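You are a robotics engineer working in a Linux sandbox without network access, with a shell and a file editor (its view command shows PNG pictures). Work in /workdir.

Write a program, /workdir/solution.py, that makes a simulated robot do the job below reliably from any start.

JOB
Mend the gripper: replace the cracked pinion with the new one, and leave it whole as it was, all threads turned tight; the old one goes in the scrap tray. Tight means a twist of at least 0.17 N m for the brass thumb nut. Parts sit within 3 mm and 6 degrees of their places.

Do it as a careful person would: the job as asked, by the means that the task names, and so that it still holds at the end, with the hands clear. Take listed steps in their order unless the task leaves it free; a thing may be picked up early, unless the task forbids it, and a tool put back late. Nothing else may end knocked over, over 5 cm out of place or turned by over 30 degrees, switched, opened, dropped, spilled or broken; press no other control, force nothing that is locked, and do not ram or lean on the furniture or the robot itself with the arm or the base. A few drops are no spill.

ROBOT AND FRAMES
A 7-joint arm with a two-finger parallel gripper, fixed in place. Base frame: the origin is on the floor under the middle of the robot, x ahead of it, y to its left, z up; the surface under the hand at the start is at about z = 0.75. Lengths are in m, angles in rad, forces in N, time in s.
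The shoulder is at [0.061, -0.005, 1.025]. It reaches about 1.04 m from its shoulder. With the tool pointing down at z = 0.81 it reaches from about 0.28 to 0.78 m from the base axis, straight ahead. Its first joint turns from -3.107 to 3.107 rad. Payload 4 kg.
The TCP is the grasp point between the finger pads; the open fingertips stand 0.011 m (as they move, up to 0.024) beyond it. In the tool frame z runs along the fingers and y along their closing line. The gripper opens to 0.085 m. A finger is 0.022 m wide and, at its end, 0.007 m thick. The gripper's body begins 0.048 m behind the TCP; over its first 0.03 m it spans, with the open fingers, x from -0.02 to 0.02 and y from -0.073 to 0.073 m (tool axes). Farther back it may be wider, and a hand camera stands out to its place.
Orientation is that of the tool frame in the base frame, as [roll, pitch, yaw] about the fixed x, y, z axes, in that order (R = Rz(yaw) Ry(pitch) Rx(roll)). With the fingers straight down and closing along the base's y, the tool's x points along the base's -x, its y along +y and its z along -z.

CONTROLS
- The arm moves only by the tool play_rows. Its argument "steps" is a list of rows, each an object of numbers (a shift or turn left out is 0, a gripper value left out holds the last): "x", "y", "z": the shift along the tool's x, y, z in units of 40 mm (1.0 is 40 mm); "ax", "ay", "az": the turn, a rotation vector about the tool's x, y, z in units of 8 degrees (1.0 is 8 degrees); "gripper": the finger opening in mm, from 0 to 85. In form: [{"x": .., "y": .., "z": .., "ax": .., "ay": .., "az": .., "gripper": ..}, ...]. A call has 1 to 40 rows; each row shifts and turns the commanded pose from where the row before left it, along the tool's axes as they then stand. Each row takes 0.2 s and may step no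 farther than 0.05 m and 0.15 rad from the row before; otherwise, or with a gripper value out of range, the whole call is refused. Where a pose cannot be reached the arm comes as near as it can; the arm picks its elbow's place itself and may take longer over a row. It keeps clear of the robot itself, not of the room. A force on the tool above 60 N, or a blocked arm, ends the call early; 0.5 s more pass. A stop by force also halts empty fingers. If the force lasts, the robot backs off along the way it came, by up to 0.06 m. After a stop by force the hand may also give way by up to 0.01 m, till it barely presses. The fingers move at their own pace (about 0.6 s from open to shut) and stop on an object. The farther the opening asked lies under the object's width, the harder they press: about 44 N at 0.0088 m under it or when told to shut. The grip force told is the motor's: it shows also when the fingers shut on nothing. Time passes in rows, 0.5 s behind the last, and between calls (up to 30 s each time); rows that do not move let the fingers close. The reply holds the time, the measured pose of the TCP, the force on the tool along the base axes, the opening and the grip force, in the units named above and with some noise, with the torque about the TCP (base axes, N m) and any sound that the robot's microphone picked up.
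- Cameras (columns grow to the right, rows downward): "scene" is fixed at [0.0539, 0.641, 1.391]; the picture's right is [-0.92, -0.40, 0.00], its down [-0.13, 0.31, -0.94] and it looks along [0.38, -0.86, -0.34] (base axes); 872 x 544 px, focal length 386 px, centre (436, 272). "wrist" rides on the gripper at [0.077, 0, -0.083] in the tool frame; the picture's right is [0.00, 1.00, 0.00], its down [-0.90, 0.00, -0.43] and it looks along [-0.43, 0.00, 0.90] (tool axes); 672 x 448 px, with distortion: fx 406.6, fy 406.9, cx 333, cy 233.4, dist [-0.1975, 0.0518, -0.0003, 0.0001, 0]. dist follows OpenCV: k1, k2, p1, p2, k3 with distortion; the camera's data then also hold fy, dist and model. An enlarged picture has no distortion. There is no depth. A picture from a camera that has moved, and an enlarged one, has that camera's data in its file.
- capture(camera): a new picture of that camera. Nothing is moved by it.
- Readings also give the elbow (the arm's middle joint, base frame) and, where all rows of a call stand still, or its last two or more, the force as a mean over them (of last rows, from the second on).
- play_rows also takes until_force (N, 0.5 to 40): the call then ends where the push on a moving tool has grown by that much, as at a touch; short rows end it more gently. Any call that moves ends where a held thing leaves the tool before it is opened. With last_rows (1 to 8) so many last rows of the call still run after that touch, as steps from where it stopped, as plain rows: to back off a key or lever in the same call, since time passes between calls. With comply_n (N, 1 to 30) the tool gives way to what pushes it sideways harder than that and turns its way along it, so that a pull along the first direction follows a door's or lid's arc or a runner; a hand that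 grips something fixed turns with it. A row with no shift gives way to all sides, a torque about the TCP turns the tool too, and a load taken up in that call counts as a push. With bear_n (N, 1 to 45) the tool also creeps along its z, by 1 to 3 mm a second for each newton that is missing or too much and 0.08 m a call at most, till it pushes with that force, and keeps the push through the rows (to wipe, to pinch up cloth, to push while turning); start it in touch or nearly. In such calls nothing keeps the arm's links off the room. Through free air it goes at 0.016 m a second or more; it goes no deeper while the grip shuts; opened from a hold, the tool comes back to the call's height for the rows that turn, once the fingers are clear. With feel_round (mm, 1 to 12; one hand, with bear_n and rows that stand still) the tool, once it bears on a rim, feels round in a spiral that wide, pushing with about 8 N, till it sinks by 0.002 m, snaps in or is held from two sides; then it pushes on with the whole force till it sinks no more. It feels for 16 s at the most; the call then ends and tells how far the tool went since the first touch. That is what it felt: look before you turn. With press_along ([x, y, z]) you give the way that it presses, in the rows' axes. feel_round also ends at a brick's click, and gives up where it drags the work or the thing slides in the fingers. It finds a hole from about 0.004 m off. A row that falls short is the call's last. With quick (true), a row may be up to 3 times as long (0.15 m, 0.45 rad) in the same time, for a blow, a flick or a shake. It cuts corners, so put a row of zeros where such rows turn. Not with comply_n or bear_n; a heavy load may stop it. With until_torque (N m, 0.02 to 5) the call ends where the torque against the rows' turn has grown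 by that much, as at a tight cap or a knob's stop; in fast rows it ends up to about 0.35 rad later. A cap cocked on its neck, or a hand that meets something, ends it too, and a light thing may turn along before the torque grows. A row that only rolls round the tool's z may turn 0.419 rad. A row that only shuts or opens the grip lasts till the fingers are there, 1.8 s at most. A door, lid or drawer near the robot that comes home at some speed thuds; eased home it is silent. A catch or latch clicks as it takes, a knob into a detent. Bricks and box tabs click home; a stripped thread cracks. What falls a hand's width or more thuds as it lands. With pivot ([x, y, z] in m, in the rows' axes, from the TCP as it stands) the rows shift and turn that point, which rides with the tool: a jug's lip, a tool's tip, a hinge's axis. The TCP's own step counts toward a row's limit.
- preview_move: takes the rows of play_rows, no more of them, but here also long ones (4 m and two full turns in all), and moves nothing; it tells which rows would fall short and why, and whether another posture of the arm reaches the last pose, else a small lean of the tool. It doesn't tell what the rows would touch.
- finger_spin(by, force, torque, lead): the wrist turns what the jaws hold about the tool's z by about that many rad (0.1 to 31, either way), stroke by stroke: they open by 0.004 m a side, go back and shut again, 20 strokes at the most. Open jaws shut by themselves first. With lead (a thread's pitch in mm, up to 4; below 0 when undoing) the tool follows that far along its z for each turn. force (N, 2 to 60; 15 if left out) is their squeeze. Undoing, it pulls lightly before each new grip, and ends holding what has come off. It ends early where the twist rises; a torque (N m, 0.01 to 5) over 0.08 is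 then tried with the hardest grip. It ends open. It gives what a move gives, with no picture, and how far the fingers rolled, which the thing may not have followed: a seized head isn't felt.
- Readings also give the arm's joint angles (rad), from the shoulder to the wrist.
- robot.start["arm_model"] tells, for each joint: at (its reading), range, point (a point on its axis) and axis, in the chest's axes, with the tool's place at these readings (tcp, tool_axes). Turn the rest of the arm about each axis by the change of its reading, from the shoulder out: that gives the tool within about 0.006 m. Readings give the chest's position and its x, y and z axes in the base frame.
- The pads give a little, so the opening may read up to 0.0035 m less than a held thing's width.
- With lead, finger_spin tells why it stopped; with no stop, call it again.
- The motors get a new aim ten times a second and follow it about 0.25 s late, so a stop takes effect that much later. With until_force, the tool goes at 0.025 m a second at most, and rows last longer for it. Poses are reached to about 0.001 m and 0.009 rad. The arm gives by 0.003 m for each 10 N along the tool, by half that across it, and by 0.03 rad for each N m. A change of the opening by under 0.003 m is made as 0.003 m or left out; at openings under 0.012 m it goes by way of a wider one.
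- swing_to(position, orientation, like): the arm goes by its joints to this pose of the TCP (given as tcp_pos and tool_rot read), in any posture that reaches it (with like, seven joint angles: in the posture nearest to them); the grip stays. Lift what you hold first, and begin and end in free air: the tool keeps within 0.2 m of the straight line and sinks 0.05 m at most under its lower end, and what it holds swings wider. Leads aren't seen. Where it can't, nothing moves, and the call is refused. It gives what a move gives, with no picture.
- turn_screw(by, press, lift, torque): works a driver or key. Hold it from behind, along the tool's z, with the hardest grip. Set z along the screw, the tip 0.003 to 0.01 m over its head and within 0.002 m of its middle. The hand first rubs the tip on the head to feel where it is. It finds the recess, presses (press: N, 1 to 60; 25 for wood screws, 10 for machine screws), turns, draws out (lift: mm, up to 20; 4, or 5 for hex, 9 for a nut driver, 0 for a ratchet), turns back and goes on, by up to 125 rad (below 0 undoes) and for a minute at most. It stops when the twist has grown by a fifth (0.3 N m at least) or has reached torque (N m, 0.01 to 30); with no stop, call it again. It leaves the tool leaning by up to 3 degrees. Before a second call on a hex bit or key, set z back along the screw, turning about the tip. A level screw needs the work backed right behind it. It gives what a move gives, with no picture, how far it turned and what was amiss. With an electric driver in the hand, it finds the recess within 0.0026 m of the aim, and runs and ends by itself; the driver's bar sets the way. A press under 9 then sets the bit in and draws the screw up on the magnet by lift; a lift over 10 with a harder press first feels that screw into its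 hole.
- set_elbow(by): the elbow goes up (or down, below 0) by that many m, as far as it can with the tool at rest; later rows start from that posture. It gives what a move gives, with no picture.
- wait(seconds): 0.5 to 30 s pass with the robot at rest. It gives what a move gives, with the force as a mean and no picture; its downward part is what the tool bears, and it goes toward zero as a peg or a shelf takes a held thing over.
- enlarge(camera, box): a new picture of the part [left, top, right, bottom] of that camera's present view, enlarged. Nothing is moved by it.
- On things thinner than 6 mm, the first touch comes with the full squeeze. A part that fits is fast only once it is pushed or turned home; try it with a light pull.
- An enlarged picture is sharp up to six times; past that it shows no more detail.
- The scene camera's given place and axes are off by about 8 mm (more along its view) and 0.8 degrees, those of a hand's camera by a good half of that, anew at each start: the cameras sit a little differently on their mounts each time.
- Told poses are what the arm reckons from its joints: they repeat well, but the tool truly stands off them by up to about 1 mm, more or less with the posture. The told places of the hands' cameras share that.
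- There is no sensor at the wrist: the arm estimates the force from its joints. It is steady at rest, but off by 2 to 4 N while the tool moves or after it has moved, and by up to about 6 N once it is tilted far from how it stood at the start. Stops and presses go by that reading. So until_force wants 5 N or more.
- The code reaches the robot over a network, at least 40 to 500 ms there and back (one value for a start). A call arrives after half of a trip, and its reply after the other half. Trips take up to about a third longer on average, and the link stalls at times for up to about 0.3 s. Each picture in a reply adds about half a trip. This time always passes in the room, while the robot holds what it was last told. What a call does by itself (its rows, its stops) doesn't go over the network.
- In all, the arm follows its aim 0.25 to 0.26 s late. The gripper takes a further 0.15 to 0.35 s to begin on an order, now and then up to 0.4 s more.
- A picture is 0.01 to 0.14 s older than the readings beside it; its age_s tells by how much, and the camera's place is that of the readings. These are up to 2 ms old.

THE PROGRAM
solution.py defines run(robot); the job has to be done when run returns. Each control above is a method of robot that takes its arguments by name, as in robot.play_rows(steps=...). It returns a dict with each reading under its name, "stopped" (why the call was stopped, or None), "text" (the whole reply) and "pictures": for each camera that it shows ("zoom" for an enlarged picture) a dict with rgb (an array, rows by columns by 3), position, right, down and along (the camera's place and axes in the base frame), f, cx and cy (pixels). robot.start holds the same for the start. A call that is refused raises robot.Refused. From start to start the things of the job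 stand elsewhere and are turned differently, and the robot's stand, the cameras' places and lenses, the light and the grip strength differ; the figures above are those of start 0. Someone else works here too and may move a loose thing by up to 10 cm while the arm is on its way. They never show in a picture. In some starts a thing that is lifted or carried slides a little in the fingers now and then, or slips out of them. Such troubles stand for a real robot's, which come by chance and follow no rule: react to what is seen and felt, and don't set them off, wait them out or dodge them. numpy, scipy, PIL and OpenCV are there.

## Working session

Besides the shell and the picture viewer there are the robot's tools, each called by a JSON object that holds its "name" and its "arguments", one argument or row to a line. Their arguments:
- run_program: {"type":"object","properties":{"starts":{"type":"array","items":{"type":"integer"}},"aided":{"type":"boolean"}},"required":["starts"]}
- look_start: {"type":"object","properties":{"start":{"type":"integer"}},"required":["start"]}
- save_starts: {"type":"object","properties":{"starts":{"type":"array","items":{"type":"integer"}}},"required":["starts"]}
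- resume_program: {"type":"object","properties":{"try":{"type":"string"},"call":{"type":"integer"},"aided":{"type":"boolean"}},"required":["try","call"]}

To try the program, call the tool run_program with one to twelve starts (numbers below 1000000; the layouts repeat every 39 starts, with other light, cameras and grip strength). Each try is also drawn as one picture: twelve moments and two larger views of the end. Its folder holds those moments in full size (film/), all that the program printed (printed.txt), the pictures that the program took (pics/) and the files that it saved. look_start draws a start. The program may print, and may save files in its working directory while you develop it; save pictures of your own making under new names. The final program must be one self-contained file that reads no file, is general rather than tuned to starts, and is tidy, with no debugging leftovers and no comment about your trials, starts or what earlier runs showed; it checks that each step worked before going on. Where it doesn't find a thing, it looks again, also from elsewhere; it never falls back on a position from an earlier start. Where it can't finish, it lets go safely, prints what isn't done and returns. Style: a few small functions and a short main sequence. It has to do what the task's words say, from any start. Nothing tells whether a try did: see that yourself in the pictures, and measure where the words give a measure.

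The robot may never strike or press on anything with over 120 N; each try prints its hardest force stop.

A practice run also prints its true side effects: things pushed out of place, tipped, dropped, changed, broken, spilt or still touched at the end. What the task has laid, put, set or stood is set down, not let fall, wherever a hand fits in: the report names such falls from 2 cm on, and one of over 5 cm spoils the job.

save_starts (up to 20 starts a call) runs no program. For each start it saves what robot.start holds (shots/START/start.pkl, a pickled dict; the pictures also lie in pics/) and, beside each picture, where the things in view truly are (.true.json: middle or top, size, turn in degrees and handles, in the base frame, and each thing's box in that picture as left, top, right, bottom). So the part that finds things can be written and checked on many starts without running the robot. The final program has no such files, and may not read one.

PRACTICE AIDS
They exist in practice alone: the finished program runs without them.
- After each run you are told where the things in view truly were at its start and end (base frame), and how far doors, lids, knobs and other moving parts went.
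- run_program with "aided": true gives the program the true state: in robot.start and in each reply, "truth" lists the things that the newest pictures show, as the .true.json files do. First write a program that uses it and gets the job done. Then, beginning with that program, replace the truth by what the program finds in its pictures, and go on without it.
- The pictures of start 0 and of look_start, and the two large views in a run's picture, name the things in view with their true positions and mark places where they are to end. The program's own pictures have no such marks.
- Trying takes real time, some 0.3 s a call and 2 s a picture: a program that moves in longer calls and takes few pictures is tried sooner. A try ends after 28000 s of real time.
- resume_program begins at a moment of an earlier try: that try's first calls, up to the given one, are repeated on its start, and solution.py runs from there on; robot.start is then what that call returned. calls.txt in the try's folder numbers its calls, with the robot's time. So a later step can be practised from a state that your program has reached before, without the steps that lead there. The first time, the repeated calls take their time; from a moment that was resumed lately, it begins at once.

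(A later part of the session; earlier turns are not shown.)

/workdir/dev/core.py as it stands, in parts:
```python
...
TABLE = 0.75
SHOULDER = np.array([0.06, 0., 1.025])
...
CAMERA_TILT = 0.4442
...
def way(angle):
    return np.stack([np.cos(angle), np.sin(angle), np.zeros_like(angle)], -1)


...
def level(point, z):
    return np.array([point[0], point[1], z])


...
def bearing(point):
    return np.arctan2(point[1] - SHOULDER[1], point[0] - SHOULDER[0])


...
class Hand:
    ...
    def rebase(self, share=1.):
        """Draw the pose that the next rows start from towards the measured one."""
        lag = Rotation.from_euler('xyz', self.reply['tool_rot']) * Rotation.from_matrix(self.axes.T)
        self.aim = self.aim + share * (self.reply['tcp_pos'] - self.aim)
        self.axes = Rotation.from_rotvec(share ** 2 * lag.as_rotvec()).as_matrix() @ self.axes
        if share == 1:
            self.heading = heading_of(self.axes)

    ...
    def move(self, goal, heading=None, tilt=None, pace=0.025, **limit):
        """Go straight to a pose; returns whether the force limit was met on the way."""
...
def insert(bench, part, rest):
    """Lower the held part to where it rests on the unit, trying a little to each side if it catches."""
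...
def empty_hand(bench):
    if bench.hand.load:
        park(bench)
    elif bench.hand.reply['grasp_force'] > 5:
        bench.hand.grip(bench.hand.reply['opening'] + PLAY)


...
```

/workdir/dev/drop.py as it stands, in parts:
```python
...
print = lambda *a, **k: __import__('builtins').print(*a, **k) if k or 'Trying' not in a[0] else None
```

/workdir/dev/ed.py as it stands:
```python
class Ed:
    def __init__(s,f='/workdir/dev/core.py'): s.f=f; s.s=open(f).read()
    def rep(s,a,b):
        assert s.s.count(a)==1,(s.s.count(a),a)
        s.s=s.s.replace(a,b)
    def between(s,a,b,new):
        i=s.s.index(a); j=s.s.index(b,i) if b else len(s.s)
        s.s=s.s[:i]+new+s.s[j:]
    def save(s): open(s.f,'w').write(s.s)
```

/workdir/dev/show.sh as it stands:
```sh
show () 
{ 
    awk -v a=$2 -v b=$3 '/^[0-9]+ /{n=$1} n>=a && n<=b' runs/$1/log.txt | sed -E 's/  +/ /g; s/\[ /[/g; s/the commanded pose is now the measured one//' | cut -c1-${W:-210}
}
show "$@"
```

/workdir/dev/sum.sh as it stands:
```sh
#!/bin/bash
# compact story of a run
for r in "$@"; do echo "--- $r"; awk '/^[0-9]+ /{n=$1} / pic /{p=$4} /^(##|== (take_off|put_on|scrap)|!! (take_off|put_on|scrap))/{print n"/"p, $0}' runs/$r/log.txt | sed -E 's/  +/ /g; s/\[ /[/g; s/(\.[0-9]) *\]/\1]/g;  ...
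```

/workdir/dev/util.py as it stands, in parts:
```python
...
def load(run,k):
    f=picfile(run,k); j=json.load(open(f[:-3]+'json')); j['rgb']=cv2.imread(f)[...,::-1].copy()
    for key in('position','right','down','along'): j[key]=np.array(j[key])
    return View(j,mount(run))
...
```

```bash
cd /workdir; W=170 dev/show.sh 023_start14 104 120; W=170 dev/show.sh 023_start14 570 582
```

```text
104 capture pic 29 
 truth jaw rack [588. -421. 806.] 45.0 tilt 0
== pick thumb nut
105 play g39 t 218.7 [609.7 -251.4 1042.5] e [0.4 -0.6 -0. ] [-0. -1. -3.] F [-1.1 1.3 -0.3] op 39.2 0 q [-0.2 -0.1] 
106 play 20 t 223.6 [633.3 -365.2 895.1] e [0.2 -0.9 0.1] [1. 1. 1.] F [0.8 -1.1 1.8] op 39.2 0 q [0.2 -1.7] 
107 play 2 t 225.0 [633.8 -363.3 881.1] e [0.7 1. -0.5] [-0. 3. 3.] F [1. -0.8 0.6] op 39.2 0 q [0.2 -1.7] 
108 enlarge pic 30 [235.0, 227.0, 405.0, 340.0]
 match nut score 0.90 [633.5 -363.8 824. ] -0.0 moved [0.2 -0. ] span 5 grain 0.10 err [0.3 0.4 -0.1] 0.0
109 play 2 t 227.2 [633.3 -363.6 873.9] e [0.2 -0. 0.4] [0. 0. 3.] F [-0.2 -0.6 2.2] op 39.2 0 q [0.2 -1.7] 
110 play 6 10 t 229.3 [633.2 -363.5 850.4] e [0.1 0.1 -0.9] [-0. 3. 3.] F [0.7 -1.5 2.1] op 39.2 0 q [0.2 -1.7] 
111 play 2 t 230.7 [633.2 -363.7 850.8] e [0.1 -0.1 -0.5] [-0. 3. 3.] F [0.8 -1.3 2. ] op 39.2 0 q [0.2 -1.7] 
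112 play g0 t 232.3 [633.5 -364. 850.8] e [0.3 -0.4 -0.2] [-1. 1. 2.] F [1.4 -2.2 1.4] op 24.4 34 q [0.2 -1.7] 
113 play g0 t 239.9 [633.3 -363.5 851.3] e [0.1 0.1 0.3] [0. -0. -2.] F [0.4 -1.3 0.6] op 33.2 0 q [0.9 -1.5] 
114 play g0 t 247.7 [632.9 -363.6 852.2] e [-0.3 0. 0.7] [4. -4. -5.] F [-0.3 -0.6 1.3] op 33.2 0 q [0.8 -1.5] 
115 play g0 t 255.5 [633. -363.8 852.5] e [-0.2 -0.2 0.5] [-1. -5. -2.] F [0.9 -1.1 0.5] op 33.2 0 q [0.9 -1.5] 
116 play g0 t 263.3 [633. -363.6 853.4] e [-0.2 0. 0.9] [0. -3. -4.] F [1. -0.4 0.5] op 33.2 0 q [0.9 -1.5] 
117 play g0 t 271.1 [633.5 -363.6 854.3] e [0.3 0. 1.3] [-1. -5. -5.] F [0.7 -0.9 0.4] op 33.2 0 q [0.9 -1.5] 
118 play g0 t 278.8 [633.3 -363.4 854. ] e [0.1 0.2 0.5] [1. -4. -9.] F [0. -1.5 0.4] op 33.2 0 q [0.8 -1.5] 
119 play g0 t 286.6 [633.5 -363.2 854.8] e [0.3 0.4 0.8] [-1. -5. -7.] F [1. -1.2 -0.2] op 33.2 0 q [0.8 -1.5] 
120 play g0 t 294.4 [632.7 -364. 855.3] e [-0.5 -0.4 0.8] [2. -4. -4.] F [0.8 -2.2 -0.3] op 33.2 0 q [0.8 -1.5] 
570 play 30 t 1434.7 [519.6 -477.7 895. ] e [0.2 -0. 0.1] [2. -4. 3.] F [0.9 -0.8 0.8] op 23.9 34 q [1.1 -1.2] 
571 set_ 0.3 t 1437.1 [519.7 -477.2 895.2] e [0.2 0.5 0.2] [-4. 5. -6.] F [-1.3 -0.8 0.7] op 23.9 34 q [0.5 -1.4] ['out of reach, approached as far as the arm can: row 1'
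572 play 2 t 1438.5 [520. -477.6 886.8] e [0.6 0.1 0.6] [-2. 2. -3.] F [-0.3 -0.9 0.3] op 23.9 34 q [0.5 -1.4] 
573 play 3 t 1440.0 [519.4 -477.8 873.3] e [0. -0.1 -0.9] [-1. 3. -5.] F [0.9 -2.1 0.7] op 23.9 34 q [0.5 -1.4] 
574 play 2 t 1441.3 [519.4 -477.8 873.9] e [0. -0.1 -0.3] [-1. 3. -5.] F [0.8 -1.7 0.7] op 23.9 33 q [0.5 -1.4] 
575 play 11 8 t 1444.6 [520. -477.1 858.1] e [0.6 0.6 8.9] [-4. 3. 6.] F [-0.1 -1.5 1.1] op 23.9 34 q [0.5 -1.3] ["stopped in row 11: the force on the tool changed by as 
576 play g0 t 1449.1 [519.8 -477.5 857.7] e [0.1 -0.1 -0.4] [-2. -7. -1990.] F [2. -2.8 -0.4] op 23.7 34 q [1.7 -3.1] ['out of reach, approached as far as the arm can: ro
577 play g0 t 1450.5 [519.8 -477.5 857.7] e [0.1 -0.1 0.1] [-2. -7. -1989.] F [1.8 -3. -0.4] op 23.7 34 q [1.7 -3.1] ['out of reach, approached as far as the arm can: row
578 play g0 t 1451.8 [519.8 -477.5 857.7] e [0.1 -0.1 0.6] [-2. -7. -1989.] F [1.7 -3.1 0. ] op 23.7 34 q [1.7 -3.1] ['out of reach, approached as far as the arm can: row
579 play g0 t 1453.3 [519.8 -477.5 857.7] e [0.1 -0.1 1.1] [-2. -7. -1989.] F [1.7 -3. 0. ] op 23.7 34 q [1.7 -3.1] ['out of reach, approached as far as the arm can: row 
580 play g0 t 1454.6 [519.8 -477.5 857.7] e [0.1 -0.1 1.6] [-2. -7. -1989.] F [2.1 -3. 0.1] op 23.7 34 q [1.7 -3.1] ['out of reach, approached as far as the arm can: row 
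581 play g0 t 1456.0 [519.8 -477.5 857.7] e [0.1 -0.1 2.1] [-2. -7. -1989.] F [1.7 -3. 0.2] op 23.7 34 q [1.7 -3.1] ['out of reach, approached as far as the arm can: row 
582 play g0 t 1457.3 [519.8 -477.5 857.7] e [0.1 -0.1 2.6] [-2. -7. -1989.] F [1.8 -3.4 -0.1] op 23.7 34 q [1.7 -3.1] ['out of reach, approached as far as the arm can: ro
```

```bash
cd /workdir; W=150 dev/show.sh 023_start14 507 571 | grep -v truth | cut -c1-150 | awk 'NR<14 || NR>40'
```

```text
507 capture pic 90 
 match cover score 0.66 [577.8 -419.9 819. ] 45.0 moved [1. 0.4] span 5 grain 0.43 err [0.1 -0.4 0.6] -0.0
== put_on thumb nut
== pick thumb nut
508 play g39 t 1298.7 [575.9 -420.9 898.3] e [-0.3 -0. -0.2] [-2. -1. 1.] F [0.4 -0.9 0.1] op 39.6 0 q [0.5 1.7] 
509 play 12 t 1302.0 [325.4 -432.2 894.7] e [0.3 -0.3 -0.9] [-4. -4. 1.] F [0.7 -0.9 0.6] op 39.6 0 q [0.6 2.1] 
510 play 5 t 1304.0 [324. -432.2 807. ] e [-1.1 -0.3 -1.2] [1. 1. 1.] F [-0.4 -0.9 0.8] op 39.6 0 q [0.5 2.2] 
511 enlarge pic 91 [234.0, 234.0, 403.0, 346.0]
 match nut score 0.91 [325.9 -431. 750. ] -65.2 moved [0.2 0.5] span 5 grain 0.10 err [-0.5 -0.8 -0.3] 0.0
 match other score 0.27 [328. -428.7 750. ] 0.0 moved [2.1 2.3] span 5 grain 0.10 
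512 play 2 t 1306.1 [325.4 -431.7 799.2] e [-0.1 0.1 -0.1] [1. 1. 1.] F [-0.3 -0.4 0.9] op 39.6 0 q [0.5 2.2] 
513 play 6 10 t 1308.3 [325.7 -431.8 777. ] e [0.2 0. -0.1] [0. 0. 1.] F [1.4 -0.6 1.2] op 39.6 0 q [0.5 2.2] 
514 play 2 t 1309.6 [325.9 -431.8 777.4] e [0.4 0. 0.3] [0. 0. 1.] F [1.4 -0.6 1.3] op 39.6 0 q [0.5 2.2] 
538 play g85 t 1368.8 [558.1 -427.3 1046.1] e [0.3 0. -0.3] [2. -2. 3.] F [0.7 0.5 1.4] op 85.3 0 q [0.4 -2. ] 
539 enlarge pic 96 [228.0, 192.0, 399.0, 306.0]
## examine thumb nut True 0.92 at [-109.1 47. ] true [-110.7 47.3 7. ] tilt 0 got 0 err [0.1 0.7 0.6]
== put_on thumb nut
== pick thumb nut
540 play g39 t 1373.7 [558.1 -427.3 1046.2] e [0.3 0. -0.2] [2. -2. 3.] F [0.8 0.5 1.3] op 39.6 0 q [0.4 -2. ] 
541 play 31 t 1380.8 [459.4 -468.8 894.7] e [-0.3 -0.8 -0. ] [0. 3. 1.] F [0.8 -0.6 0.7] op 39.6 0 q [0.3 1.6] 
542 play 5 t 1382.9 [460.8 -467.8 809.2] e [1.1 0.2 1. ] [2. -0. -1.] F [0.2 -1.1 0.5] op 39.6 0 q [0.3 1.7] 
543 enlarge pic 97 [238.0, 225.0, 405.0, 336.0]
 match nut score 0.87 [465.5 -464.4 750. ] 103.9 moved [0.4 -0.1] span 5 grain 0.10 err [0.4 -0.6 0.6] 0.0
 match other score 0.29 [468.3 -462.5 750. ] 0.0 moved [2.8 2. ] span 5 grain 0.10 
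544 play 2 t 1385.0 [460.9 -467.9 801. ] e [-0.2 0.2 -0.1] [2. -0. -2.] F [0.7 -0.9 1.1] op 39.6 0 q [0.3 1.7] 
545 play 6 10 t 1387.2 [463.5 -466.8 778.5] e [0.1 -0. -0.6] [2. -0. -2.] F [0.5 -0.6 0.2] op 39.6 0 q [0.3 1.7] 
546 play 2 t 1388.5 [463.4 -466.9 778.9] e [0. -0.1 -0.2] [2. -0. -2.] F [0.3 -0.4 0.2] op 39.6 0 q [0.3 1.7] 
547 play g0 t 1390.1 [463.4 -466.9 778.7] e [0. -0.1 -0.3] [1. -0. -2.] F [0.2 -0.6 0.4] op 23.9 34 q [0.3 1.7] 
548 play 2 t 1391.4 [463.4 -466.6 781.9] e [0. 0.2 -0.1] [2. -0. -2.] F [1.4 -0.9 -0.9] op 23.9 34 q [0.3 1.7] 
549 play 7 8 t 1393.8 [442.4 -466.8 783.1] e [0.2 0. 1.1] [2. -0. -2.] F [0.5 -0.1 0.8] op 23.9 34 q [0.3 1.8] 
== park
550 play 6 t 1396.0 [441.8 -465.8 895.3] e [-0.5 1. -0.3] [-4. -1. 7.] F [0.8 0. -0.3] op 23.9 33 q [0.3 1.7] 
551 play 5 t 1397.9 [425.7 -392.4 896.3] e [0.8 0.7 0.7] [-1. 0. 4.] F [0. -0.2 1.8] op 23.9 34 q [0.3 1.9] 
552 play 5 t 1400.0 [424.5 -393. 807.6] e [-0.4 0.1 -1.1] [2. 1. 1.] F [1.4 -1. 0.7] op 23.9 34 q [0.3 2. ] 
553 play 6 8 t 1402.2 [425.1 -392.7 784.6] e [0.2 0.4 -0.1] [2. 3. 2.] F [1.1 -0.4 -0.5] op 23.9 35 q [0.3 2. ] 
554 play 7 7 t 1404.5 [425.6 -393.4 778.5] e [0.7 -0.3 7.8] [2. 3. 2.] F [0.6 -0.8 0.2] op 23.9 34 q [0.3 2. ] ["stopped in row 7: the force on the to
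555 play g38 t 1406.0 [425.6 -393.3 778.5] e [0.3 -0. 0. ] [-7. -2. 2.] F [0.8 -0.3 -0.6] op 38.8 0 q [0.3 2. ] 
556 play 5 t 1408.0 [423.5 -395.6 808.1] e [0.4 0.3 -0.4] [-7. -2. 2.] F [0.2 0.2 0.3] op 38.8 0 q [0.3 2. ] 
557 enlarge pic 98 [239.0, 228.0, 407.0, 341.0]
 match nut score 0.91 [427.6 -391.3 750. ] 118.9 moved [0.9 -1.1] span 5 grain 0.10 err [0. -0. 0.1] 0.0
 match other score 0.28 [429.8 -388.7 750. ] 0.0 moved [2.1 2.6] span 5 grain 0.10 
== pick thumb nut
558 play g39 t 1410.0 [423.5 -395.6 807.9] e [0.2 0.1 -0.4] [-4. -1. 1.] F [0.3 0.4 0.4] op 38.8 0 q [0.3 2. ] 
559 play 5 t 1411.9 [423.4 -395.2 895.6] e [0.1 0.5 0.5] [-2. -0. 1.] F [0.5 -1.5 0.7] op 38.8 0 q [0.4 1.9] 
560 play 3 t 1413.6 [426.4 -392.1 894.3] e [-0.6 -0.1 -0.8] [3. -0. -1.] F [-0.8 -0.8 1.5] op 38.8 0 q [0.4 1.8] 
561 play 5 t 1415.6 [426.9 -392. 807.5] e [-0.1 0. -0.2] [1. -2. -2.] F [-0.4 -0.6 0.3] op 38.8 0 q [0.5 1.9] 
562 enlarge pic 99 [236.0, 230.0, 404.0, 343.0]
 match nut score 0.90 [427.8 -391.3 750. ] 118.9 moved [0.1 0.1] span 5 grain 0.10 err [0.1 -0. -0.1] 0.0
 match other score 0.26 [430.3 -389.4 750. ] 0.0 moved [2.5 1.9] span 5 grain 0.10 
563 play 2 t 1417.7 [427.4 -392.4 799.7] e [0.3 -0.4 0.2] [0. -3. -1.] F [0.9 -0.3 0.4] op 38.8 0 q [0.5 1.9] 
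564 play 2 t 1419.1 [427.4 -392.4 800. ] e [0.3 -0.4 0.5] [0. -3. -1.] F [0.6 -0.2 0.2] op 38.8 0 q [0.5 1.9] 
565 play 2 t 1420.5 [427.2 -391.9 799.4] e [0.1 0.1 -0.1] [0. -3. -1.] F [0.2 -1. 0.1] op 38.8 0 q [0.5 1.9] 
566 play 6 10 t 1422.6 [426.3 -391.7 777. ] e [-0.8 0.3 -0.3] [1. -2. -1.] F [-0.5 -0.9 -0.5] op 38.8 0 q [0.4 2. ] 
567 play 2 t 1423.9 [427.5 -392. 776.9] e [0.4 0. -0.4] [1. -2. -1.] F [-1. -0.3 0.9] op 38.8 0 q [0.4 2. ] 
568 play g0 t 1425.6 [427.4 -392.2 777.2] e [0.1 -0.2 0.1] [-5. 6. -1.] F [0. -1.2 0.8] op 23.9 33 q [0.5 1.9] 
== insert thumb nut
569 play 6 t 1427.7 [427.5 -391.9 896.1] e [0.2 0.1 1.2] [-5. 5. -1.] F [1. -1.1 0.6] op 23.9 34 q [0.5 1.9] 
570 play 30 t 1434.7 [519.6 -477.7 895. ] e [0.2 -0. 0.1] [2. -4. 3.] F [0.9 -0.8 0.8] op 23.9 34 q [1.1 -1.2] 
571 set_ 0.3 t 1437.1 [519.7 -477.2 895.2] e [0.2 0.5 0.2] [-4. 5. -6.] F [-1.3 -0.8 0.7] op 23.9 34 q [0.5 -1.4] ['out of reach, approached as far as
```

```bash
cd /workdir; diff <(head -1028 solution.py) dev/core.py | head -40; ls -la solution.py dev/core.py
```

```text
-rw-r--r-- 1 agent agent 49773 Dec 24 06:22 dev/core.py
-rw-r--r-- 1 agent agent 56225 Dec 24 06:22 solution.py
```

```bash
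cd /workdir; ls runs | tr '\n' ' ' | cut -c1-2500; echo; grep -l "play g0 .*out of reach" runs/*/log.txt
cat > solution.py <<'EOF'
import numpy as np
from scipy.spatial.transform import Rotation
def facing(heading, tilt):
    return Rotation.from_euler('yz', (np.pi + tilt, heading)).as_matrix()
def run(robot):
    r = robot.start
    print(np.round(r['joint angles'], 2), r['tcp_pos'])
    side = np.arctan2(r['tcp_pos'][1], r['tcp_pos'][0] - 0.06)
    def go(dist, z, tilt, like):
        try:
            r = robot.swing_to(position=[0.06 + dist * np.cos(side), dist * np.sin(side), z], like=[side] + like,
                orientation=Rotation.from_matrix(facing(side + np.pi, tilt)).as_euler('xyz').tolist())
            print(np.round(r['joint angles'], 2), r['tcp_pos'], r['time'], r['stopped'], r['text'][-200:])
            return r['joint angles'][5] > 0
        except robot.Refused as e:
            print('refused', e)
    if not go(0.45, 1.17, 0.4442, [0.3, 0, 1.3, 0, 1.1, 0]):
        go(0.55, 1.17, 1.0, [0.0, 0, 1.9, 0, 0.2, 0])
        go(0.45, 1.17, 0.4442, [0.3, 0, 1.3, 0, 1.1, 0])
EOF
```

```text
002_start1 004_start0 005_start0 006_start0 007_start0 008_start0 009_start0 010_start0 011_start0 011_start13 011_start15 011_start16 011_start20 011_start3 011_start30 011_start32 011_start38 011_start5 011_start6 011_start9 012_start0 013_start0 013_start15 014_start0 014_start15 014_start32 014_start9 015_start32 016_start0 016_start1 016_start10 016_start15 016_start16 016_start2 016_start22 016_start32 016_start36 016_start37 016_start6 016_start9 017_start11 017_start12 017_start15 017_start17 017_start18 017_start19 017_start3 017_start36 017_start4 017_start5 017_start7 017_start8 018_start15 018_start32 018_start36 018_start9 019_start15 020_start12 020_start18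 020_start3 020_start36 021_start12 021_start18 021_start3 021_start36 022_start12 022_start18 022_start3 022_start36 023_start14 023_start21 023_start23 023_start24 023_start25 

runs/023_start14/log.txt
```

{"name": "resume_program", "arguments": {
  "try": "023_start14",
  "call": 638
}}

```text
start 14: the program ran to its end; ended at 1772 s after 1 calls; force stops 0; side effects: none; picture: runs/024_start14/film.png
truly, at the start (base frame, m): new pinion middle [0.449, -0.419, 0.761], turned 161.0 degrees; gripper cover middle [0.576, -0.421, 0.834], turned -135.0 degrees; gripper finger middle [0.55, -0.447, 0.861], turned -135.0 degrees; brass thumb nut middle [0.633, -0.364, 0.832], turned -135.0 degrees; gripper finger middle [0.602, -0.395, 0.861], turned 45.0 degrees; brass thumb nut middle [0.52, -0.477, 0.832], turned -135.0 degrees; scrap tray top [0.401, -0.544, 0.754], turned -32.0 degrees
truly, at the end (base frame, m): jaw rack middle [0.564, -0.42, 0.823], turned -135.0 degrees; jaw rack middle [0.588, -0.421, 0.823], turned 45.0 degrees; gripper cover middle [0.577, -0.42, 0.834], turned -135.0 degrees; gripper finger middle [0.487, -0.331, 0.785], turned -135.0 degrees; brass thumb nut middle [0.633, -0.364, 0.838], turned -143.0 degrees; gripper finger middle [0.566, -0.271, 0.785], turned 46.0 degrees; brass thumb nut middle [0.52, -0.477, 0.832], turned -148.0 degrees; cracked pinion middle [0.403, -0.543, 0.765], turned 12.0 degrees; scrap tray top [0.401, -0.544, 0.754], turned -32.0 degrees
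[-0.08  0.44  0.53  1.46  2.81 -0.87 -2.88] [0.61, -0.2504, 1.0414]
[-0.7   0.01 -0.27  1.54  0.01  1.14 -0.01] [0.4696, -0.1865, 1.1702] 1772.0 None nt angles: [-0.698, 0.014, -0.274, 1.545, 0.01, 1.138, -0.007]
elbow: [0.06, -0.0071, 1.4459]
chest position: [-0.0001, -0.0001, 1.0247]
chest axes: [[1.0, 0.0, 0.0], [0.0, 1.0, 0.0], [0.0, 0.0, 1.0]]
```

```bash
cd /workdir; cp dev/core.py dev/core_023.py; cat > /tmp/e.py <<'EOF'
import sys; sys.path.insert(0,'/workdir/dev')
from ed import Ed
e=Ed()
e.rep("""        first = bearing(hand.place)
        hand.reply = hand.robot.swing_to(
            position=level(SHOULDER + 0.45 * way(first), TABLE + 0.42).tolist(), like=[first, 0.3, 0, 1.3, 0, 1.1, 0],
            orientation=Rotation.from_matrix(facing(first + np.pi, CAMERA_TILT)).as_euler('xyz').tolist())
        hand.tilt = CAMERA_TILT
        hand.rebase()
""","""        hand.unwind()
""")
e.rep("""    def raise_elbow(self):
""",'''    def unwind(self):
        """Swing to a pose high over the table, with the elbow up and the wrist in the middle of its range."""
        side = bearing(self.place)
        self.reply = self.robot.swing_to(
            position=level(SHOULDER + 0.45 * way(side), TABLE + 0.42).tolist(), like=[side, 0.3, 0, 1.3, 0, 1.1, 0],
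            orientation=Rotation.from_matrix(facing(side + np.pi, CAMERA_TILT)).as_euler('xyz').tolist())
        self.tilt = CAMERA_TILT
        self.rebase()

    def raise_elbow(self):
''')
e.rep("""        hand.move(level(goal, max(cruise, goal[2])), heading, tilt)
        hand.raise_elbow()
""","""        hand.move(level(goal, max(cruise, goal[2])), heading, tilt)
        if not tilt and hand.reply['joint angles'][5] < 0:    # a steep tilt has flipped the wrist over
            hand.move(level(goal, TABLE + 0.35))
            hand.unwind()
            hand.move(level(goal, max(cruise, goal[2])), heading, tilt)
        hand.raise_elbow()
""")
e.rep("""            halted = bool(self.reply['stopped']) or 'out of reach' in self.reply['text']
            if halted:
                self.aim[2]""","""            if self.halted:
                self.aim[2]""")
e.rep("""        if not limit and (halted or""","""        if not limit and (self.halted or""")
e.rep("""        return halted
""","""        return self.halted
""")
e.rep("""            if self.reply['stopped']:
                self.rebase()""","""            if self.halted:
                self.rebase()""")
e.rep("""    def solids(self):
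""","""    @property
    def halted(self):
        return bool(self.reply['stopped']) or 'out of reach' in self.reply['text']

    def solids(self):
""")
e.rep("""        with suppress(Stuck, Mishap, robot.Refused):
            empty_hand(bench)
    bench.hand.move(level(bench.hand.place, TABLE + 0.3), until_force=20)
""","""        bench.hand.rebase()
        with suppress(Stuck, Mishap, robot.Refused):
            empty_hand(bench)
    with suppress(Mishap, robot.Refused):
        bench.hand.move(level(bench.hand.place, TABLE + 0.3), until_force=20)
""")
e.save()
EOF
python3 /tmp/e.py; grep -n "like=" dev/core.py; head -12 runs/019_start15/log.txt | cut -c1-200; cat dev/core.py dev/tail.py > solution.py; python3 -c "import ast;ast.parse(open('solution.py').read())"; python3 - <<'EOF'
import pickle,glob
s=pickle.load(open(sorted(glob.glob('/workdir/shots/*/start.pkl'))[0],'rb'))
print(s['arm_model']['joints'][0] if 'joints' in s['arm_model'] else str(s['arm_model'])[:400])
EOF
```

```text
453:            position=level(SHOULDER + 0.45 * way(side), TABLE + 0.42).tolist(), like=[side, 0.3, 0, 1.3, 0, 1.1, 0],
1 swin t 7.5 [ 509.7    7.8 1169.3] e [ 67.    0.9 118. ] [  690.     5. -3048.] F [ 1.7 -1.5 -0.9] op 85.2 0 q [0. 0.] 
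2 play 9 t 9.8 [ 573.2  177.4 1104.2] e [0.2 1.3 0.7] [-1. -0. -1.] F [ 0.9 -0.6  0.1] op 85.2 0 q [-0.1 -0. ] 
3 play g85 t 10.6 [ 573.1  176.8 1104.2] e [0.  0.1 0.3] [ 1. -1. -2.] F [ 0.6 -0.9 -0.1] op 85.2 0 q [-0.1 -0. ] 
4 capture pic 1 
      truth new pinion [740. 101. 750.] 5.0 tilt 0
      truth gripper cover [705. 210. 819.] -90.0 tilt 0
      truth gripper finger [705. 173. 826.] -90.0 tilt 0
      truth brass thumb nut [705. 290. 824.] -90.0 tilt 0
      truth gripper finger [705. 247. 826.] 90.0 tilt 0
      truth brass thumb nut [705. 130. 824.] -90.0 tilt 0
      truth scrap tray [ 745. -161.  750.] -95.0 tilt None
5 play 6 t 12.4 [ 671.   197.8 1042.5] e [ 0.1 -0.2  0.3] [ 5.  3. -2.] F [ 0.3 -1.7  0.1] op 85.2 0 q [-0.1 -0. ] 
{'at': [0.2412, 0.22969, 0.65397, 1.47585, -0.13893, 1.4837, -2.72917], 'range': [[-3.05433, 3.05433], [-2.19911, 2.19911], [-3.05433, 3.05433], [0.03491, 2.53073], [-3.05433, 3.05433], [-2.04204, 2.04204], [-3.05433, 3.05433]], 'point': [[0.06, 0.0, -0.1284], [0.0613, -0.0052, 0.0], [0.1093, 0.0, 0.2049], [0.1583, 0.0173, 0.4088], [0.351, -0.0601, 0.3897], [0.4477, -0.1022, 0.3805], [0.4477, -0.1
```

{"name": "run_program", "arguments": {
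  "starts": [78,48,54,61,45,49,55,59,76,70,71,75]
}}

```text
start 78: the program ran to its end; ended at 1113 s after 434 calls; force stops 0; side effects: none; picture: runs/025_start78/film.png
truly, at the start (base frame, m): new pinion middle [0.466, -0.409, 0.761], turned 53.0 degrees; gripper cover middle [0.541, -0.315, 0.834], turned -135.0 degrees; gripper finger middle [0.515, -0.341, 0.861], turned -135.0 degrees; brass thumb nut middle [0.597, -0.258, 0.832], turned -135.0 degrees; gripper finger middle [0.567, -0.289, 0.861], turned 45.0 degrees; brass thumb nut middle [0.484, -0.371, 0.832], turned -135.0 degrees; scrap tray top [0.312, -0.483, 0.754], turned -141.0 degrees
truly, at the end (base frame, m): jaw rack middle [0.528, -0.315, 0.823], turned -135.0 degrees; gripper cover middle [0.542, -0.315, 0.834], turned -135.0 degrees; gripper finger middle [0.514, -0.342, 0.861], turned -135.0 degrees; brass thumb nut middle [0.597, -0.258, 0.832], turned -179.0 degrees; gripper finger middle [0.567, -0.289, 0.861], turned 45.0 degrees; brass thumb nut middle [0.484, -0.371, 0.832], turned -161.0 degrees; cracked pinion middle [0.314, -0.484, 0.765], turned -135.0 degrees; scrap tray top [0.312, -0.483, 0.754], turned -141.0 degrees; leaflet middle [0.76, -0.434, 0.883], turned -156.0 degrees; scrap tray middle [0.312, -0.483, 0.763], turned -141.0 degrees
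The gripper is mended.

start 48: the program ran to its end; ended at 581 s after 250 calls; force stops 0; side effects: none; picture: runs/025_start48/film.png
truly, at the start (base frame, m): new pinion middle [0.618, -0.456, 0.761], turned -135.0 degrees; gripper cover middle [0.647, -0.35, 0.834], turned -135.0 degrees; gripper finger middle [0.621, -0.376, 0.861], turned -135.0 degrees; brass thumb nut middle [0.704, -0.293, 0.832], turned -135.0 degrees; gripper finger middle [0.673, -0.324, 0.861], turned 45.0 degrees; brass thumb nut middle [0.59, -0.407, 0.832], turned -135.0 degrees; scrap tray top [0.464, -0.471, 0.754], turned 19.0 degrees; scrap tray middle [0.464, -0.471, 0.763], turned 19.0 degrees
truly, at the end (base frame, m): jaw rack middle [0.634, -0.35, 0.823], turned -134.0 degrees; jaw rack middle [0.659, -0.351, 0.823], turned 45.0 degrees; new pinion middle [0.618, -0.456, 0.761], turned -135.0 degrees; brass bush middle [0.648, -0.13, 0.756], turned -136.0 degrees; gripper cover middle [0.488, -0.189, 0.765], turned -135.0 degrees; gripper finger middle [0.508, -0.319, 0.785], turned -135.0 degrees; brass thumb nut middle [0.707, -0.19, 0.757], turned 31.0 degrees; gripper finger middle [0.618, -0.21, 0.785], turned 45.0 degrees; brass thumb nut middle [0.427, -0.361, 0.757], turned 41.0 degrees; cracked pinion middle [0.466, -0.471, 0.765], turned -136.0 degrees; scrap tray top [0.464, -0.471, 0.754], turned 19.0 degrees
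The gripper is not mended: the hand cannot get at the new pinion.

start 54: the program ran to its end; ended at 1130 s after 456 calls; force stops 0; side effects: none; picture: runs/025_start54/film.png
truly, at the start (base frame, m): new pinion middle [0.74, 0.101, 0.761], turned 5.0 degrees; gripper cover middle [0.705, 0.21, 0.834], turned -90.0 degrees; gripper finger middle [0.705, 0.173, 0.861], turned -90.0 degrees; brass thumb nut middle [0.705, 0.29, 0.832], turned -90.0 degrees; gripper finger middle [0.705, 0.247, 0.861], turned 90.0 degrees; brass thumb nut middle [0.705, 0.13, 0.832], turned -90.0 degrees; scrap tray top [0.745, -0.161, 0.754], turned -95.0 degrees
truly, at the end (base frame, m): jaw rack middle [0.696, 0.201, 0.823], turned -90.0 degrees; gripper cover middle [0.705, 0.211, 0.834], turned -90.0 degrees; gripper finger middle [0.705, 0.173, 0.861], turned -90.0 degrees; brass thumb nut middle [0.705, 0.29, 0.832], turned -125.0 degrees; gripper finger middle [0.705, 0.246, 0.861], turned 90.0 degrees; brass thumb nut middle [0.705, 0.13, 0.832], turned -132.0 degrees; cracked pinion middle [0.746, -0.161, 0.765], turned -114.0 degrees; scrap tray top [0.745, -0.161, 0.754], turned -95.0 degrees; leaflet middle [0.966, 0.074, 0.883], turned -84.0 degrees; scrap tray middle [0.745, -0.161, 0.763], turned -95.0 degrees
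The gripper is mended.

start 61: the program ran to its end; ended at 1266 s after 504 calls; force stops 0; side effects: none; picture: runs/025_start61/film.png
truly, at the start (base frame, m): new pinion middle [0.523, -0.414, 0.761], turned 133.0 degrees; gripper cover middle [0.612, -0.315, 0.834], turned -135.0 degrees; gripper finger middle [0.585, -0.341, 0.861], turned -135.0 degrees; brass thumb nut middle [0.668, -0.258, 0.832], turned -135.0 degrees; gripper finger middle [0.638, -0.289, 0.861], turned 45.0 degrees; brass thumb nut middle [0.555, -0.371, 0.832], turned -135.0 degrees; scrap tray top [0.396, -0.556, 0.754], turned 35.0 degrees
truly, at the end (base frame, m): jaw rack middle [0.599, -0.315, 0.823], turned -135.0 degrees; jaw rack middle [0.624, -0.314, 0.823], turned 45.0 degrees; gripper cover middle [0.612, -0.315, 0.834], turned 45.0 degrees; gripper finger middle [0.462, -0.404, 0.785], turned -135.0 degrees; brass thumb nut middle [0.668, -0.258, 0.832], turned -170.0 degrees; gripper finger middle [0.544, -0.277, 0.762], turned -51.0 degrees; brass thumb nut middle [0.555, -0.371, 0.832], turned -164.0 degrees; cracked pinion middle [0.399, -0.557, 0.765], turned -123.0 degrees; scrap tray top [0.396, -0.556, 0.754], turned 35.0 degrees; scrap tray middle [0.396, -0.556, 0.763], turned 35.0 degrees; leaflet middle [0.824, -0.479, 0.883], turned -141.0 degrees
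Trying again: the new pinion was not gripped.
Trying again: the cover slipped.
Trying again: the finger slipped.
The gripper is not mended: the hand cannot get at the finger.

start 45: the program ran to its end; ended at 1125 s after 496 calls; force stops 0; side effects: none; picture: runs/025_start45/film.png
truly, at the start (base frame, m): jaw rack middle [0.493, -0.35, 0.823], turned -135.0 degrees; new pinion middle [0.545, -0.485, 0.761], turned 58.0 degrees; gripper cover middle [0.506, -0.35, 0.834], turned -135.0 degrees; gripper finger middle [0.479, -0.376, 0.861], turned -135.0 degrees; brass thumb nut middle [0.562, -0.293, 0.832], turned -135.0 degrees; gripper finger middle [0.532, -0.324, 0.861], turned 45.0 degrees; brass thumb nut middle [0.449, -0.407, 0.832], turned -135.0 degrees; scrap tray top [0.254, -0.488, 0.754], turned -124.0 degrees; scrap tray middle [0.254, -0.488, 0.763], turned -124.0 degrees
truly, at the end (base frame, m): jaw rack middle [0.493, -0.35, 0.823], turned -135.0 degrees; gripper cover middle [0.506, -0.35, 0.834], turned -135.0 degrees; gripper finger middle [0.48, -0.377, 0.861], turned -135.0 degrees; brass thumb nut middle [0.562, -0.293, 0.832], turned -171.0 degrees; gripper finger middle [0.531, -0.324, 0.861], turned 45.0 degrees; brass thumb nut middle [0.449, -0.407, 0.832], turned -156.0 degrees; cracked pinion middle [0.256, -0.489, 0.765], turned -146.0 degrees; scrap tray top [0.254, -0.488, 0.754], turned -124.0 degrees; leaflet middle [0.664, -0.616, 0.883], turned -132.0 degrees; scrap tray middle [0.254, -0.488, 0.763], turned -124.0 degrees
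Trying again: the finger does not go on.
The gripper is mended.

start 49: the program ran to its end; ended at 1301 s after 447 calls; force stops 0; side effects: none; picture: runs/025_start49/film.png
truly, at the start (base frame, m): new pinion middle [0.651, -0.436, 0.761], turned 164.0 degrees; gripper cover middle [0.576, -0.35, 0.834], turned -135.0 degrees; gripper finger middle [0.55, -0.376, 0.861], turned -135.0 degrees; brass thumb nut middle [0.633, -0.294, 0.832], turned -135.0 degrees; gripper finger middle [0.602, -0.324, 0.861], turned 45.0 degrees; brass thumb nut middle [0.52, -0.407, 0.832], turned -135.0 degrees; scrap tray top [0.454, -0.412, 0.754], turned 142.0 degrees
truly, at the end (base frame, m): jaw rack middle [0.564, -0.35, 0.823], turned -135.0 degrees; gripper cover middle [0.577, -0.35, 0.834], turned -134.0 degrees; gripper finger middle [0.55, -0.377, 0.861], turned -135.0 degrees; brass thumb nut middle [0.633, -0.294, 0.832], turned -163.0 degrees; gripper finger middle [0.603, -0.324, 0.861], turned 45.0 degrees; brass thumb nut middle [0.52, -0.407, 0.832], turned -165.0 degrees; cracked pinion middle [0.454, -0.414, 0.765], turned -135.0 degrees; scrap tray top [0.454, -0.412, 0.754], turned 142.0 degrees; scrap tray middle [0.454, -0.412, 0.763], turned 142.0 degrees; leaflet middle [0.759, -0.557, 0.883], turned -140.0 degrees
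The gripper is mended.

start 55: the program ran to its end; ended at 1097 s after 461 calls; force stops 0; side effects: none; picture: runs/025_start55/film.png
truly, at the start (base frame, m): new pinion middle [0.775, -0.186, 0.761], turned 108.0 degrees; gripper cover middle [0.647, -0.279, 0.834], turned -135.0 degrees; gripper finger middle [0.621, -0.306, 0.861], turned -135.0 degrees; brass thumb nut middle [0.704, -0.223, 0.832], turned -135.0 degrees; gripper finger middle [0.673, -0.253, 0.861], turned 45.0 degrees; brass thumb nut middle [0.59, -0.336, 0.832], turned -135.0 degrees; scrap tray top [0.547, -0.433, 0.754], turned 31.0 degrees; scrap tray middle [0.547, -0.433, 0.763], turned 31.0 degrees
truly, at the end (base frame, m): jaw rack middle [0.634, -0.279, 0.823], turned -136.0 degrees; gripper cover middle [0.648, -0.279, 0.834], turned -135.0 degrees; gripper finger middle [0.62, -0.306, 0.861], turned -135.0 degrees; brass thumb nut middle [0.704, -0.223, 0.832], turned -171.0 degrees; gripper finger middle [0.673, -0.253, 0.861], turned 46.0 degrees; brass thumb nut middle [0.59, -0.336, 0.832], turned -167.0 degrees; cracked pinion middle [0.549, -0.434, 0.765], turned -135.0 degrees; scrap tray top [0.547, -0.433, 0.754], turned 31.0 degrees; scrap tray middle [0.547, -0.433, 0.763], turned 31.0 degrees; leaflet middle [0.775, -0.538, 0.883], turned -135.0 degrees
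The gripper is mended.

start 59: the program ran to its end; ended at 1222 s after 462 calls; force stops 0; side effects: none; picture: runs/025_start59/film.png
truly, at the start (base frame, m): new pinion middle [0.628, -0.491, 0.761], turned 65.0 degrees; gripper cover middle [0.647, -0.35, 0.834], turned -135.0 degrees; gripper finger middle [0.621, -0.376, 0.861], turned -135.0 degrees; brass thumb nut middle [0.704, -0.294, 0.832], turned -135.0 degrees; gripper finger middle [0.673, -0.324, 0.861], turned 45.0 degrees; brass thumb nut middle [0.59, -0.407, 0.832], turned -135.0 degrees; scrap tray top [0.351, -0.466, 0.754], turned -15.0 degrees; scrap tray middle [0.351, -0.466, 0.763], turned -15.0 degrees
truly, at the end (base frame, m): jaw rack middle [0.634, -0.35, 0.823], turned -135.0 degrees; gripper cover middle [0.648, -0.35, 0.834], turned -135.0 degrees; gripper finger middle [0.62, -0.376, 0.861], turned -135.0 degrees; brass thumb nut middle [0.704, -0.294, 0.832], turned -172.0 degrees; gripper finger middle [0.674, -0.324, 0.861], turned 45.0 degrees; brass thumb nut middle [0.59, -0.407, 0.832], turned -169.0 degrees; cracked pinion middle [0.353, -0.467, 0.765], turned -135.0 degrees; scrap tray top [0.351, -0.466, 0.754], turned -15.0 degrees; leaflet middle [0.801, -0.567, 0.883], turned -134.0 degrees; scrap tray middle [0.351, -0.466, 0.763], turned -15.0 degrees
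The gripper is mended.

start 76: the program ran to its end; ended at 1157 s after 444 calls; force stops 0; side effects: none; picture: runs/025_start76/film.png
truly, at the start (base frame, m): new pinion middle [0.749, -0.262, 0.761], turned 74.0 degrees; gripper cover middle [0.647, -0.35, 0.834], turned -135.0 degrees; gripper finger middle [0.621, -0.376, 0.861], turned -135.0 degrees; brass thumb nut middle [0.704, -0.293, 0.832], turned -135.0 degrees; gripper finger middle [0.673, -0.324, 0.861], turned 45.0 degrees; brass thumb nut middle [0.59, -0.407, 0.832], turned -135.0 degrees; scrap tray top [0.571, -0.485, 0.754], turned 35.0 degrees; scrap tray middle [0.571, -0.485, 0.763], turned 35.0 degrees
truly, at the end (base frame, m): jaw rack middle [0.635, -0.35, 0.823], turned -136.0 degrees; gripper cover middle [0.649, -0.35, 0.834], turned -135.0 degrees; gripper finger middle [0.621, -0.376, 0.861], turned -135.0 degrees; brass thumb nut middle [0.704, -0.293, 0.832], turned -173.0 degrees; gripper finger middle [0.674, -0.323, 0.861], turned 45.0 degrees; brass thumb nut middle [0.59, -0.407, 0.832], turned -169.0 degrees; cracked pinion middle [0.573, -0.485, 0.765], turned -135.0 degrees; scrap tray top [0.571, -0.485, 0.754], turned 35.0 degrees; scrap tray middle [0.571, -0.485, 0.763], turned 35.0 degrees; leaflet middle [0.812, -0.612, 0.883], turned -137.0 degrees
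The gripper is mended.

start 70: the program ran to its end; ended at 1138 s after 439 calls; force stops 0; side effects: none; picture: runs/025_start70/film.png
truly, at the start (base frame, m): new pinion middle [0.348, -0.587, 0.761], turned 99.0 degrees; gripper cover middle [0.576, -0.421, 0.834], turned -135.0 degrees; gripper finger middle [0.55, -0.447, 0.861], turned -135.0 degrees; brass thumb nut middle [0.633, -0.364, 0.832], turned -135.0 degrees; gripper finger middle [0.602, -0.395, 0.861], turned 45.0 degrees; brass thumb nut middle [0.52, -0.477, 0.832], turned -135.0 degrees; scrap tray top [0.486, -0.523, 0.754], turned 120.0 degrees
truly, at the end (base frame, m): jaw rack middle [0.564, -0.421, 0.823], turned -135.0 degrees; gripper cover middle [0.576, -0.421, 0.834], turned -134.0 degrees; gripper finger middle [0.55, -0.447, 0.861], turned -135.0 degrees; brass thumb nut middle [0.633, -0.364, 0.832], turned -166.0 degrees; gripper finger middle [0.603, -0.394, 0.861], turned 45.0 degrees; brass thumb nut middle [0.52, -0.477, 0.832], turned -173.0 degrees; cracked pinion middle [0.486, -0.524, 0.765], turned -135.0 degrees; scrap tray top [0.486, -0.523, 0.754], turned 120.0 degrees; scrap tray middle [0.486, -0.523, 0.763], turned 120.0 degrees; leaflet middle [0.72, -0.673, 0.883], turned -133.0 degrees
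The gripper is mended.

start 71: the program ran to its end; ended at 1112 s after 459 calls; force stops 0; side effects: none; picture: runs/025_start71/film.png
truly, at the start (base frame, m): jaw rack middle [0.696, 0.102, 0.823], turned -90.0 degrees; new pinion middle [0.659, -0.111, 0.761], turned -15.0 degrees; gripper cover middle [0.705, 0.11, 0.834], turned -90.0 degrees; gripper finger middle [0.705, 0.073, 0.861], turned -90.0 degrees; brass thumb nut middle [0.705, 0.19, 0.832], turned -90.0 degrees; gripper finger middle [0.705, 0.147, 0.861], turned 90.0 degrees; brass thumb nut middle [0.705, 0.03, 0.832], turned -90.0 degrees; scrap tray top [0.717, -0.011, 0.754], turned -156.0 degrees
truly, at the end (base frame, m): jaw rack middle [0.696, 0.102, 0.823], turned -90.0 degrees; gripper cover middle [0.706, 0.111, 0.834], turned -90.0 degrees; gripper finger middle [0.705, 0.074, 0.861], turned -90.0 degrees; brass thumb nut middle [0.705, 0.19, 0.832], turned -128.0 degrees; gripper finger middle [0.705, 0.147, 0.861], turned 90.0 degrees; brass thumb nut middle [0.705, 0.03, 0.832], turned -124.0 degrees; cracked pinion middle [0.718, -0.011, 0.765], turned -90.0 degrees; scrap tray middle [0.717, -0.011, 0.763], turned -156.0 degrees; leaflet middle [0.959, 0.157, 0.883], turned -101.0 degrees
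The gripper is mended.

start 75: the program ran to its end; ended at 1096 s after 453 calls; force stops 0; side effects: none; picture: runs/025_start75/film.png
truly, at the start (base frame, m): new pinion middle [0.136, -0.424, 0.761], turned -97.0 degrees; gripper cover middle [0.26, -0.555, 0.834], turned -180.0 degrees; gripper finger middle [0.223, -0.555, 0.861], turned -180.0 degrees; brass thumb nut middle [0.34, -0.555, 0.832], turned -180.0 degrees; gripper finger middle [0.297, -0.555, 0.861], turned 0.0 degrees; brass thumb nut middle [0.18, -0.555, 0.832], turned -180.0 degrees; scrap tray top [0.088, -0.578, 0.754], turned -33.0 degrees
truly, at the end (base frame, m): jaw rack middle [0.252, -0.546, 0.823], turned -179.0 degrees; gripper cover middle [0.26, -0.555, 0.834], turned 180.0 degrees; gripper finger middle [0.223, -0.555, 0.861], turned -180.0 degrees; brass thumb nut middle [0.34, -0.555, 0.832], turned 144.0 degrees; gripper finger middle [0.297, -0.555, 0.861], turned 0.0 degrees; brass thumb nut middle [0.18, -0.555, 0.832], turned 159.0 degrees; cracked pinion middle [0.09, -0.578, 0.765], turned 180.0 degrees; scrap tray top [0.088, -0.578, 0.754], turned -33.0 degrees; leaflet middle [0.157, -0.793, 0.883], turned 175.0 degrees; scrap tray middle [0.088, -0.578, 0.763], turned -33.0 degrees
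The gripper is mended.
```

```bash
cd /workdir; N=400 dev/sum.sh 025_start48 025_start61 025_start45 | cut -c1-140; grep -c . runs/025_start48/log.txt; grep -h "match new" runs/025_start48/log.txt | cut -c1-150; ls runs/025_start48 runs/025_start61
```

```text
--- 025_start48
50/20 == take_off finger
71/23 == take_off finger
91/26 == take_off thumb nut
127/29 == take_off thumb nut
167/32 == take_off cover
187/35 == take_off bush
211/38 == scrap cracked pinion
246/46 == put_on new pinion
249/47 !! put_on Stuck the hand cannot get at the new pinion
--- 025_start61
59/23 == take_off finger
79/26 == take_off finger
99/29 == take_off thumb nut
140/32 == take_off thumb nut
178/35 == take_off cover
201/38 == take_off bush
222/41 == scrap cracked pinion
259/49 == put_on new pinion
271/51 !! put_on new pinion was not gripped
288/56 ## examine new pinion True 0.83 at [-231.9 12.7] 
288/56 == put_on new pinion
304/58 == put_on bush
324/60 == put_on cover
335/61 !! put_on cover slipped
352/66 ## examine cover True 0.87 at [-0.3 221.4] 
352/66 == put_on cover
372/68 == put_on thumb nut
408/70 == put_on thumb nut
446/72 == put_on finger
463/74 !! put_on finger slipped
481/79 ## examine finger True 0.91 at [-21.6 77. ] 
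481/79 == put_on finger
481/79 == take_off finger
484/80 == take_off finger
503/83 !! take_off Stuck the hand cannot get at the finger
503/83 !! put_on Stuck the hand cannot get at the finger
--- 025_start45
65/25 == take_off finger
83/28 == take_off finger
103/31 == take_off thumb nut
140/34 == take_off thumb nut
179/37 == take_off cover
199/40 == take_off bush
223/43 == scrap cracked pinion
260/51 == put_on new pinion
284/54 == put_on bush
307/56 == put_on cover
324/58 == put_on thumb nut
357/60 == put_on thumb nut
391/62 == put_on finger
420/65 == put_on finger
462/67 !! put_on finger does not go on
470/68 == put_on finger
307
   match new pin score 0.46 [ 618.9 -453.2  750. ] 45.0 moved [ -28.2 -104.9] span 200 grain 1.01 
   match new pin score 0.67 [ 618.3 -453.6  750. ] 45.0 moved [-0.6 -0.4] span 5 grain 0.18 
runs/025_start48:
calls.txt
film
film.png
log.txt
pics
printed.txt
solution.py
stuck.pkl

runs/025_start61:
calls.txt
film
film.png
fit288.pkl
fit352.pkl
fit481.pkl
log.txt
pics
printed.txt
solution.py
stuck.pkl
```

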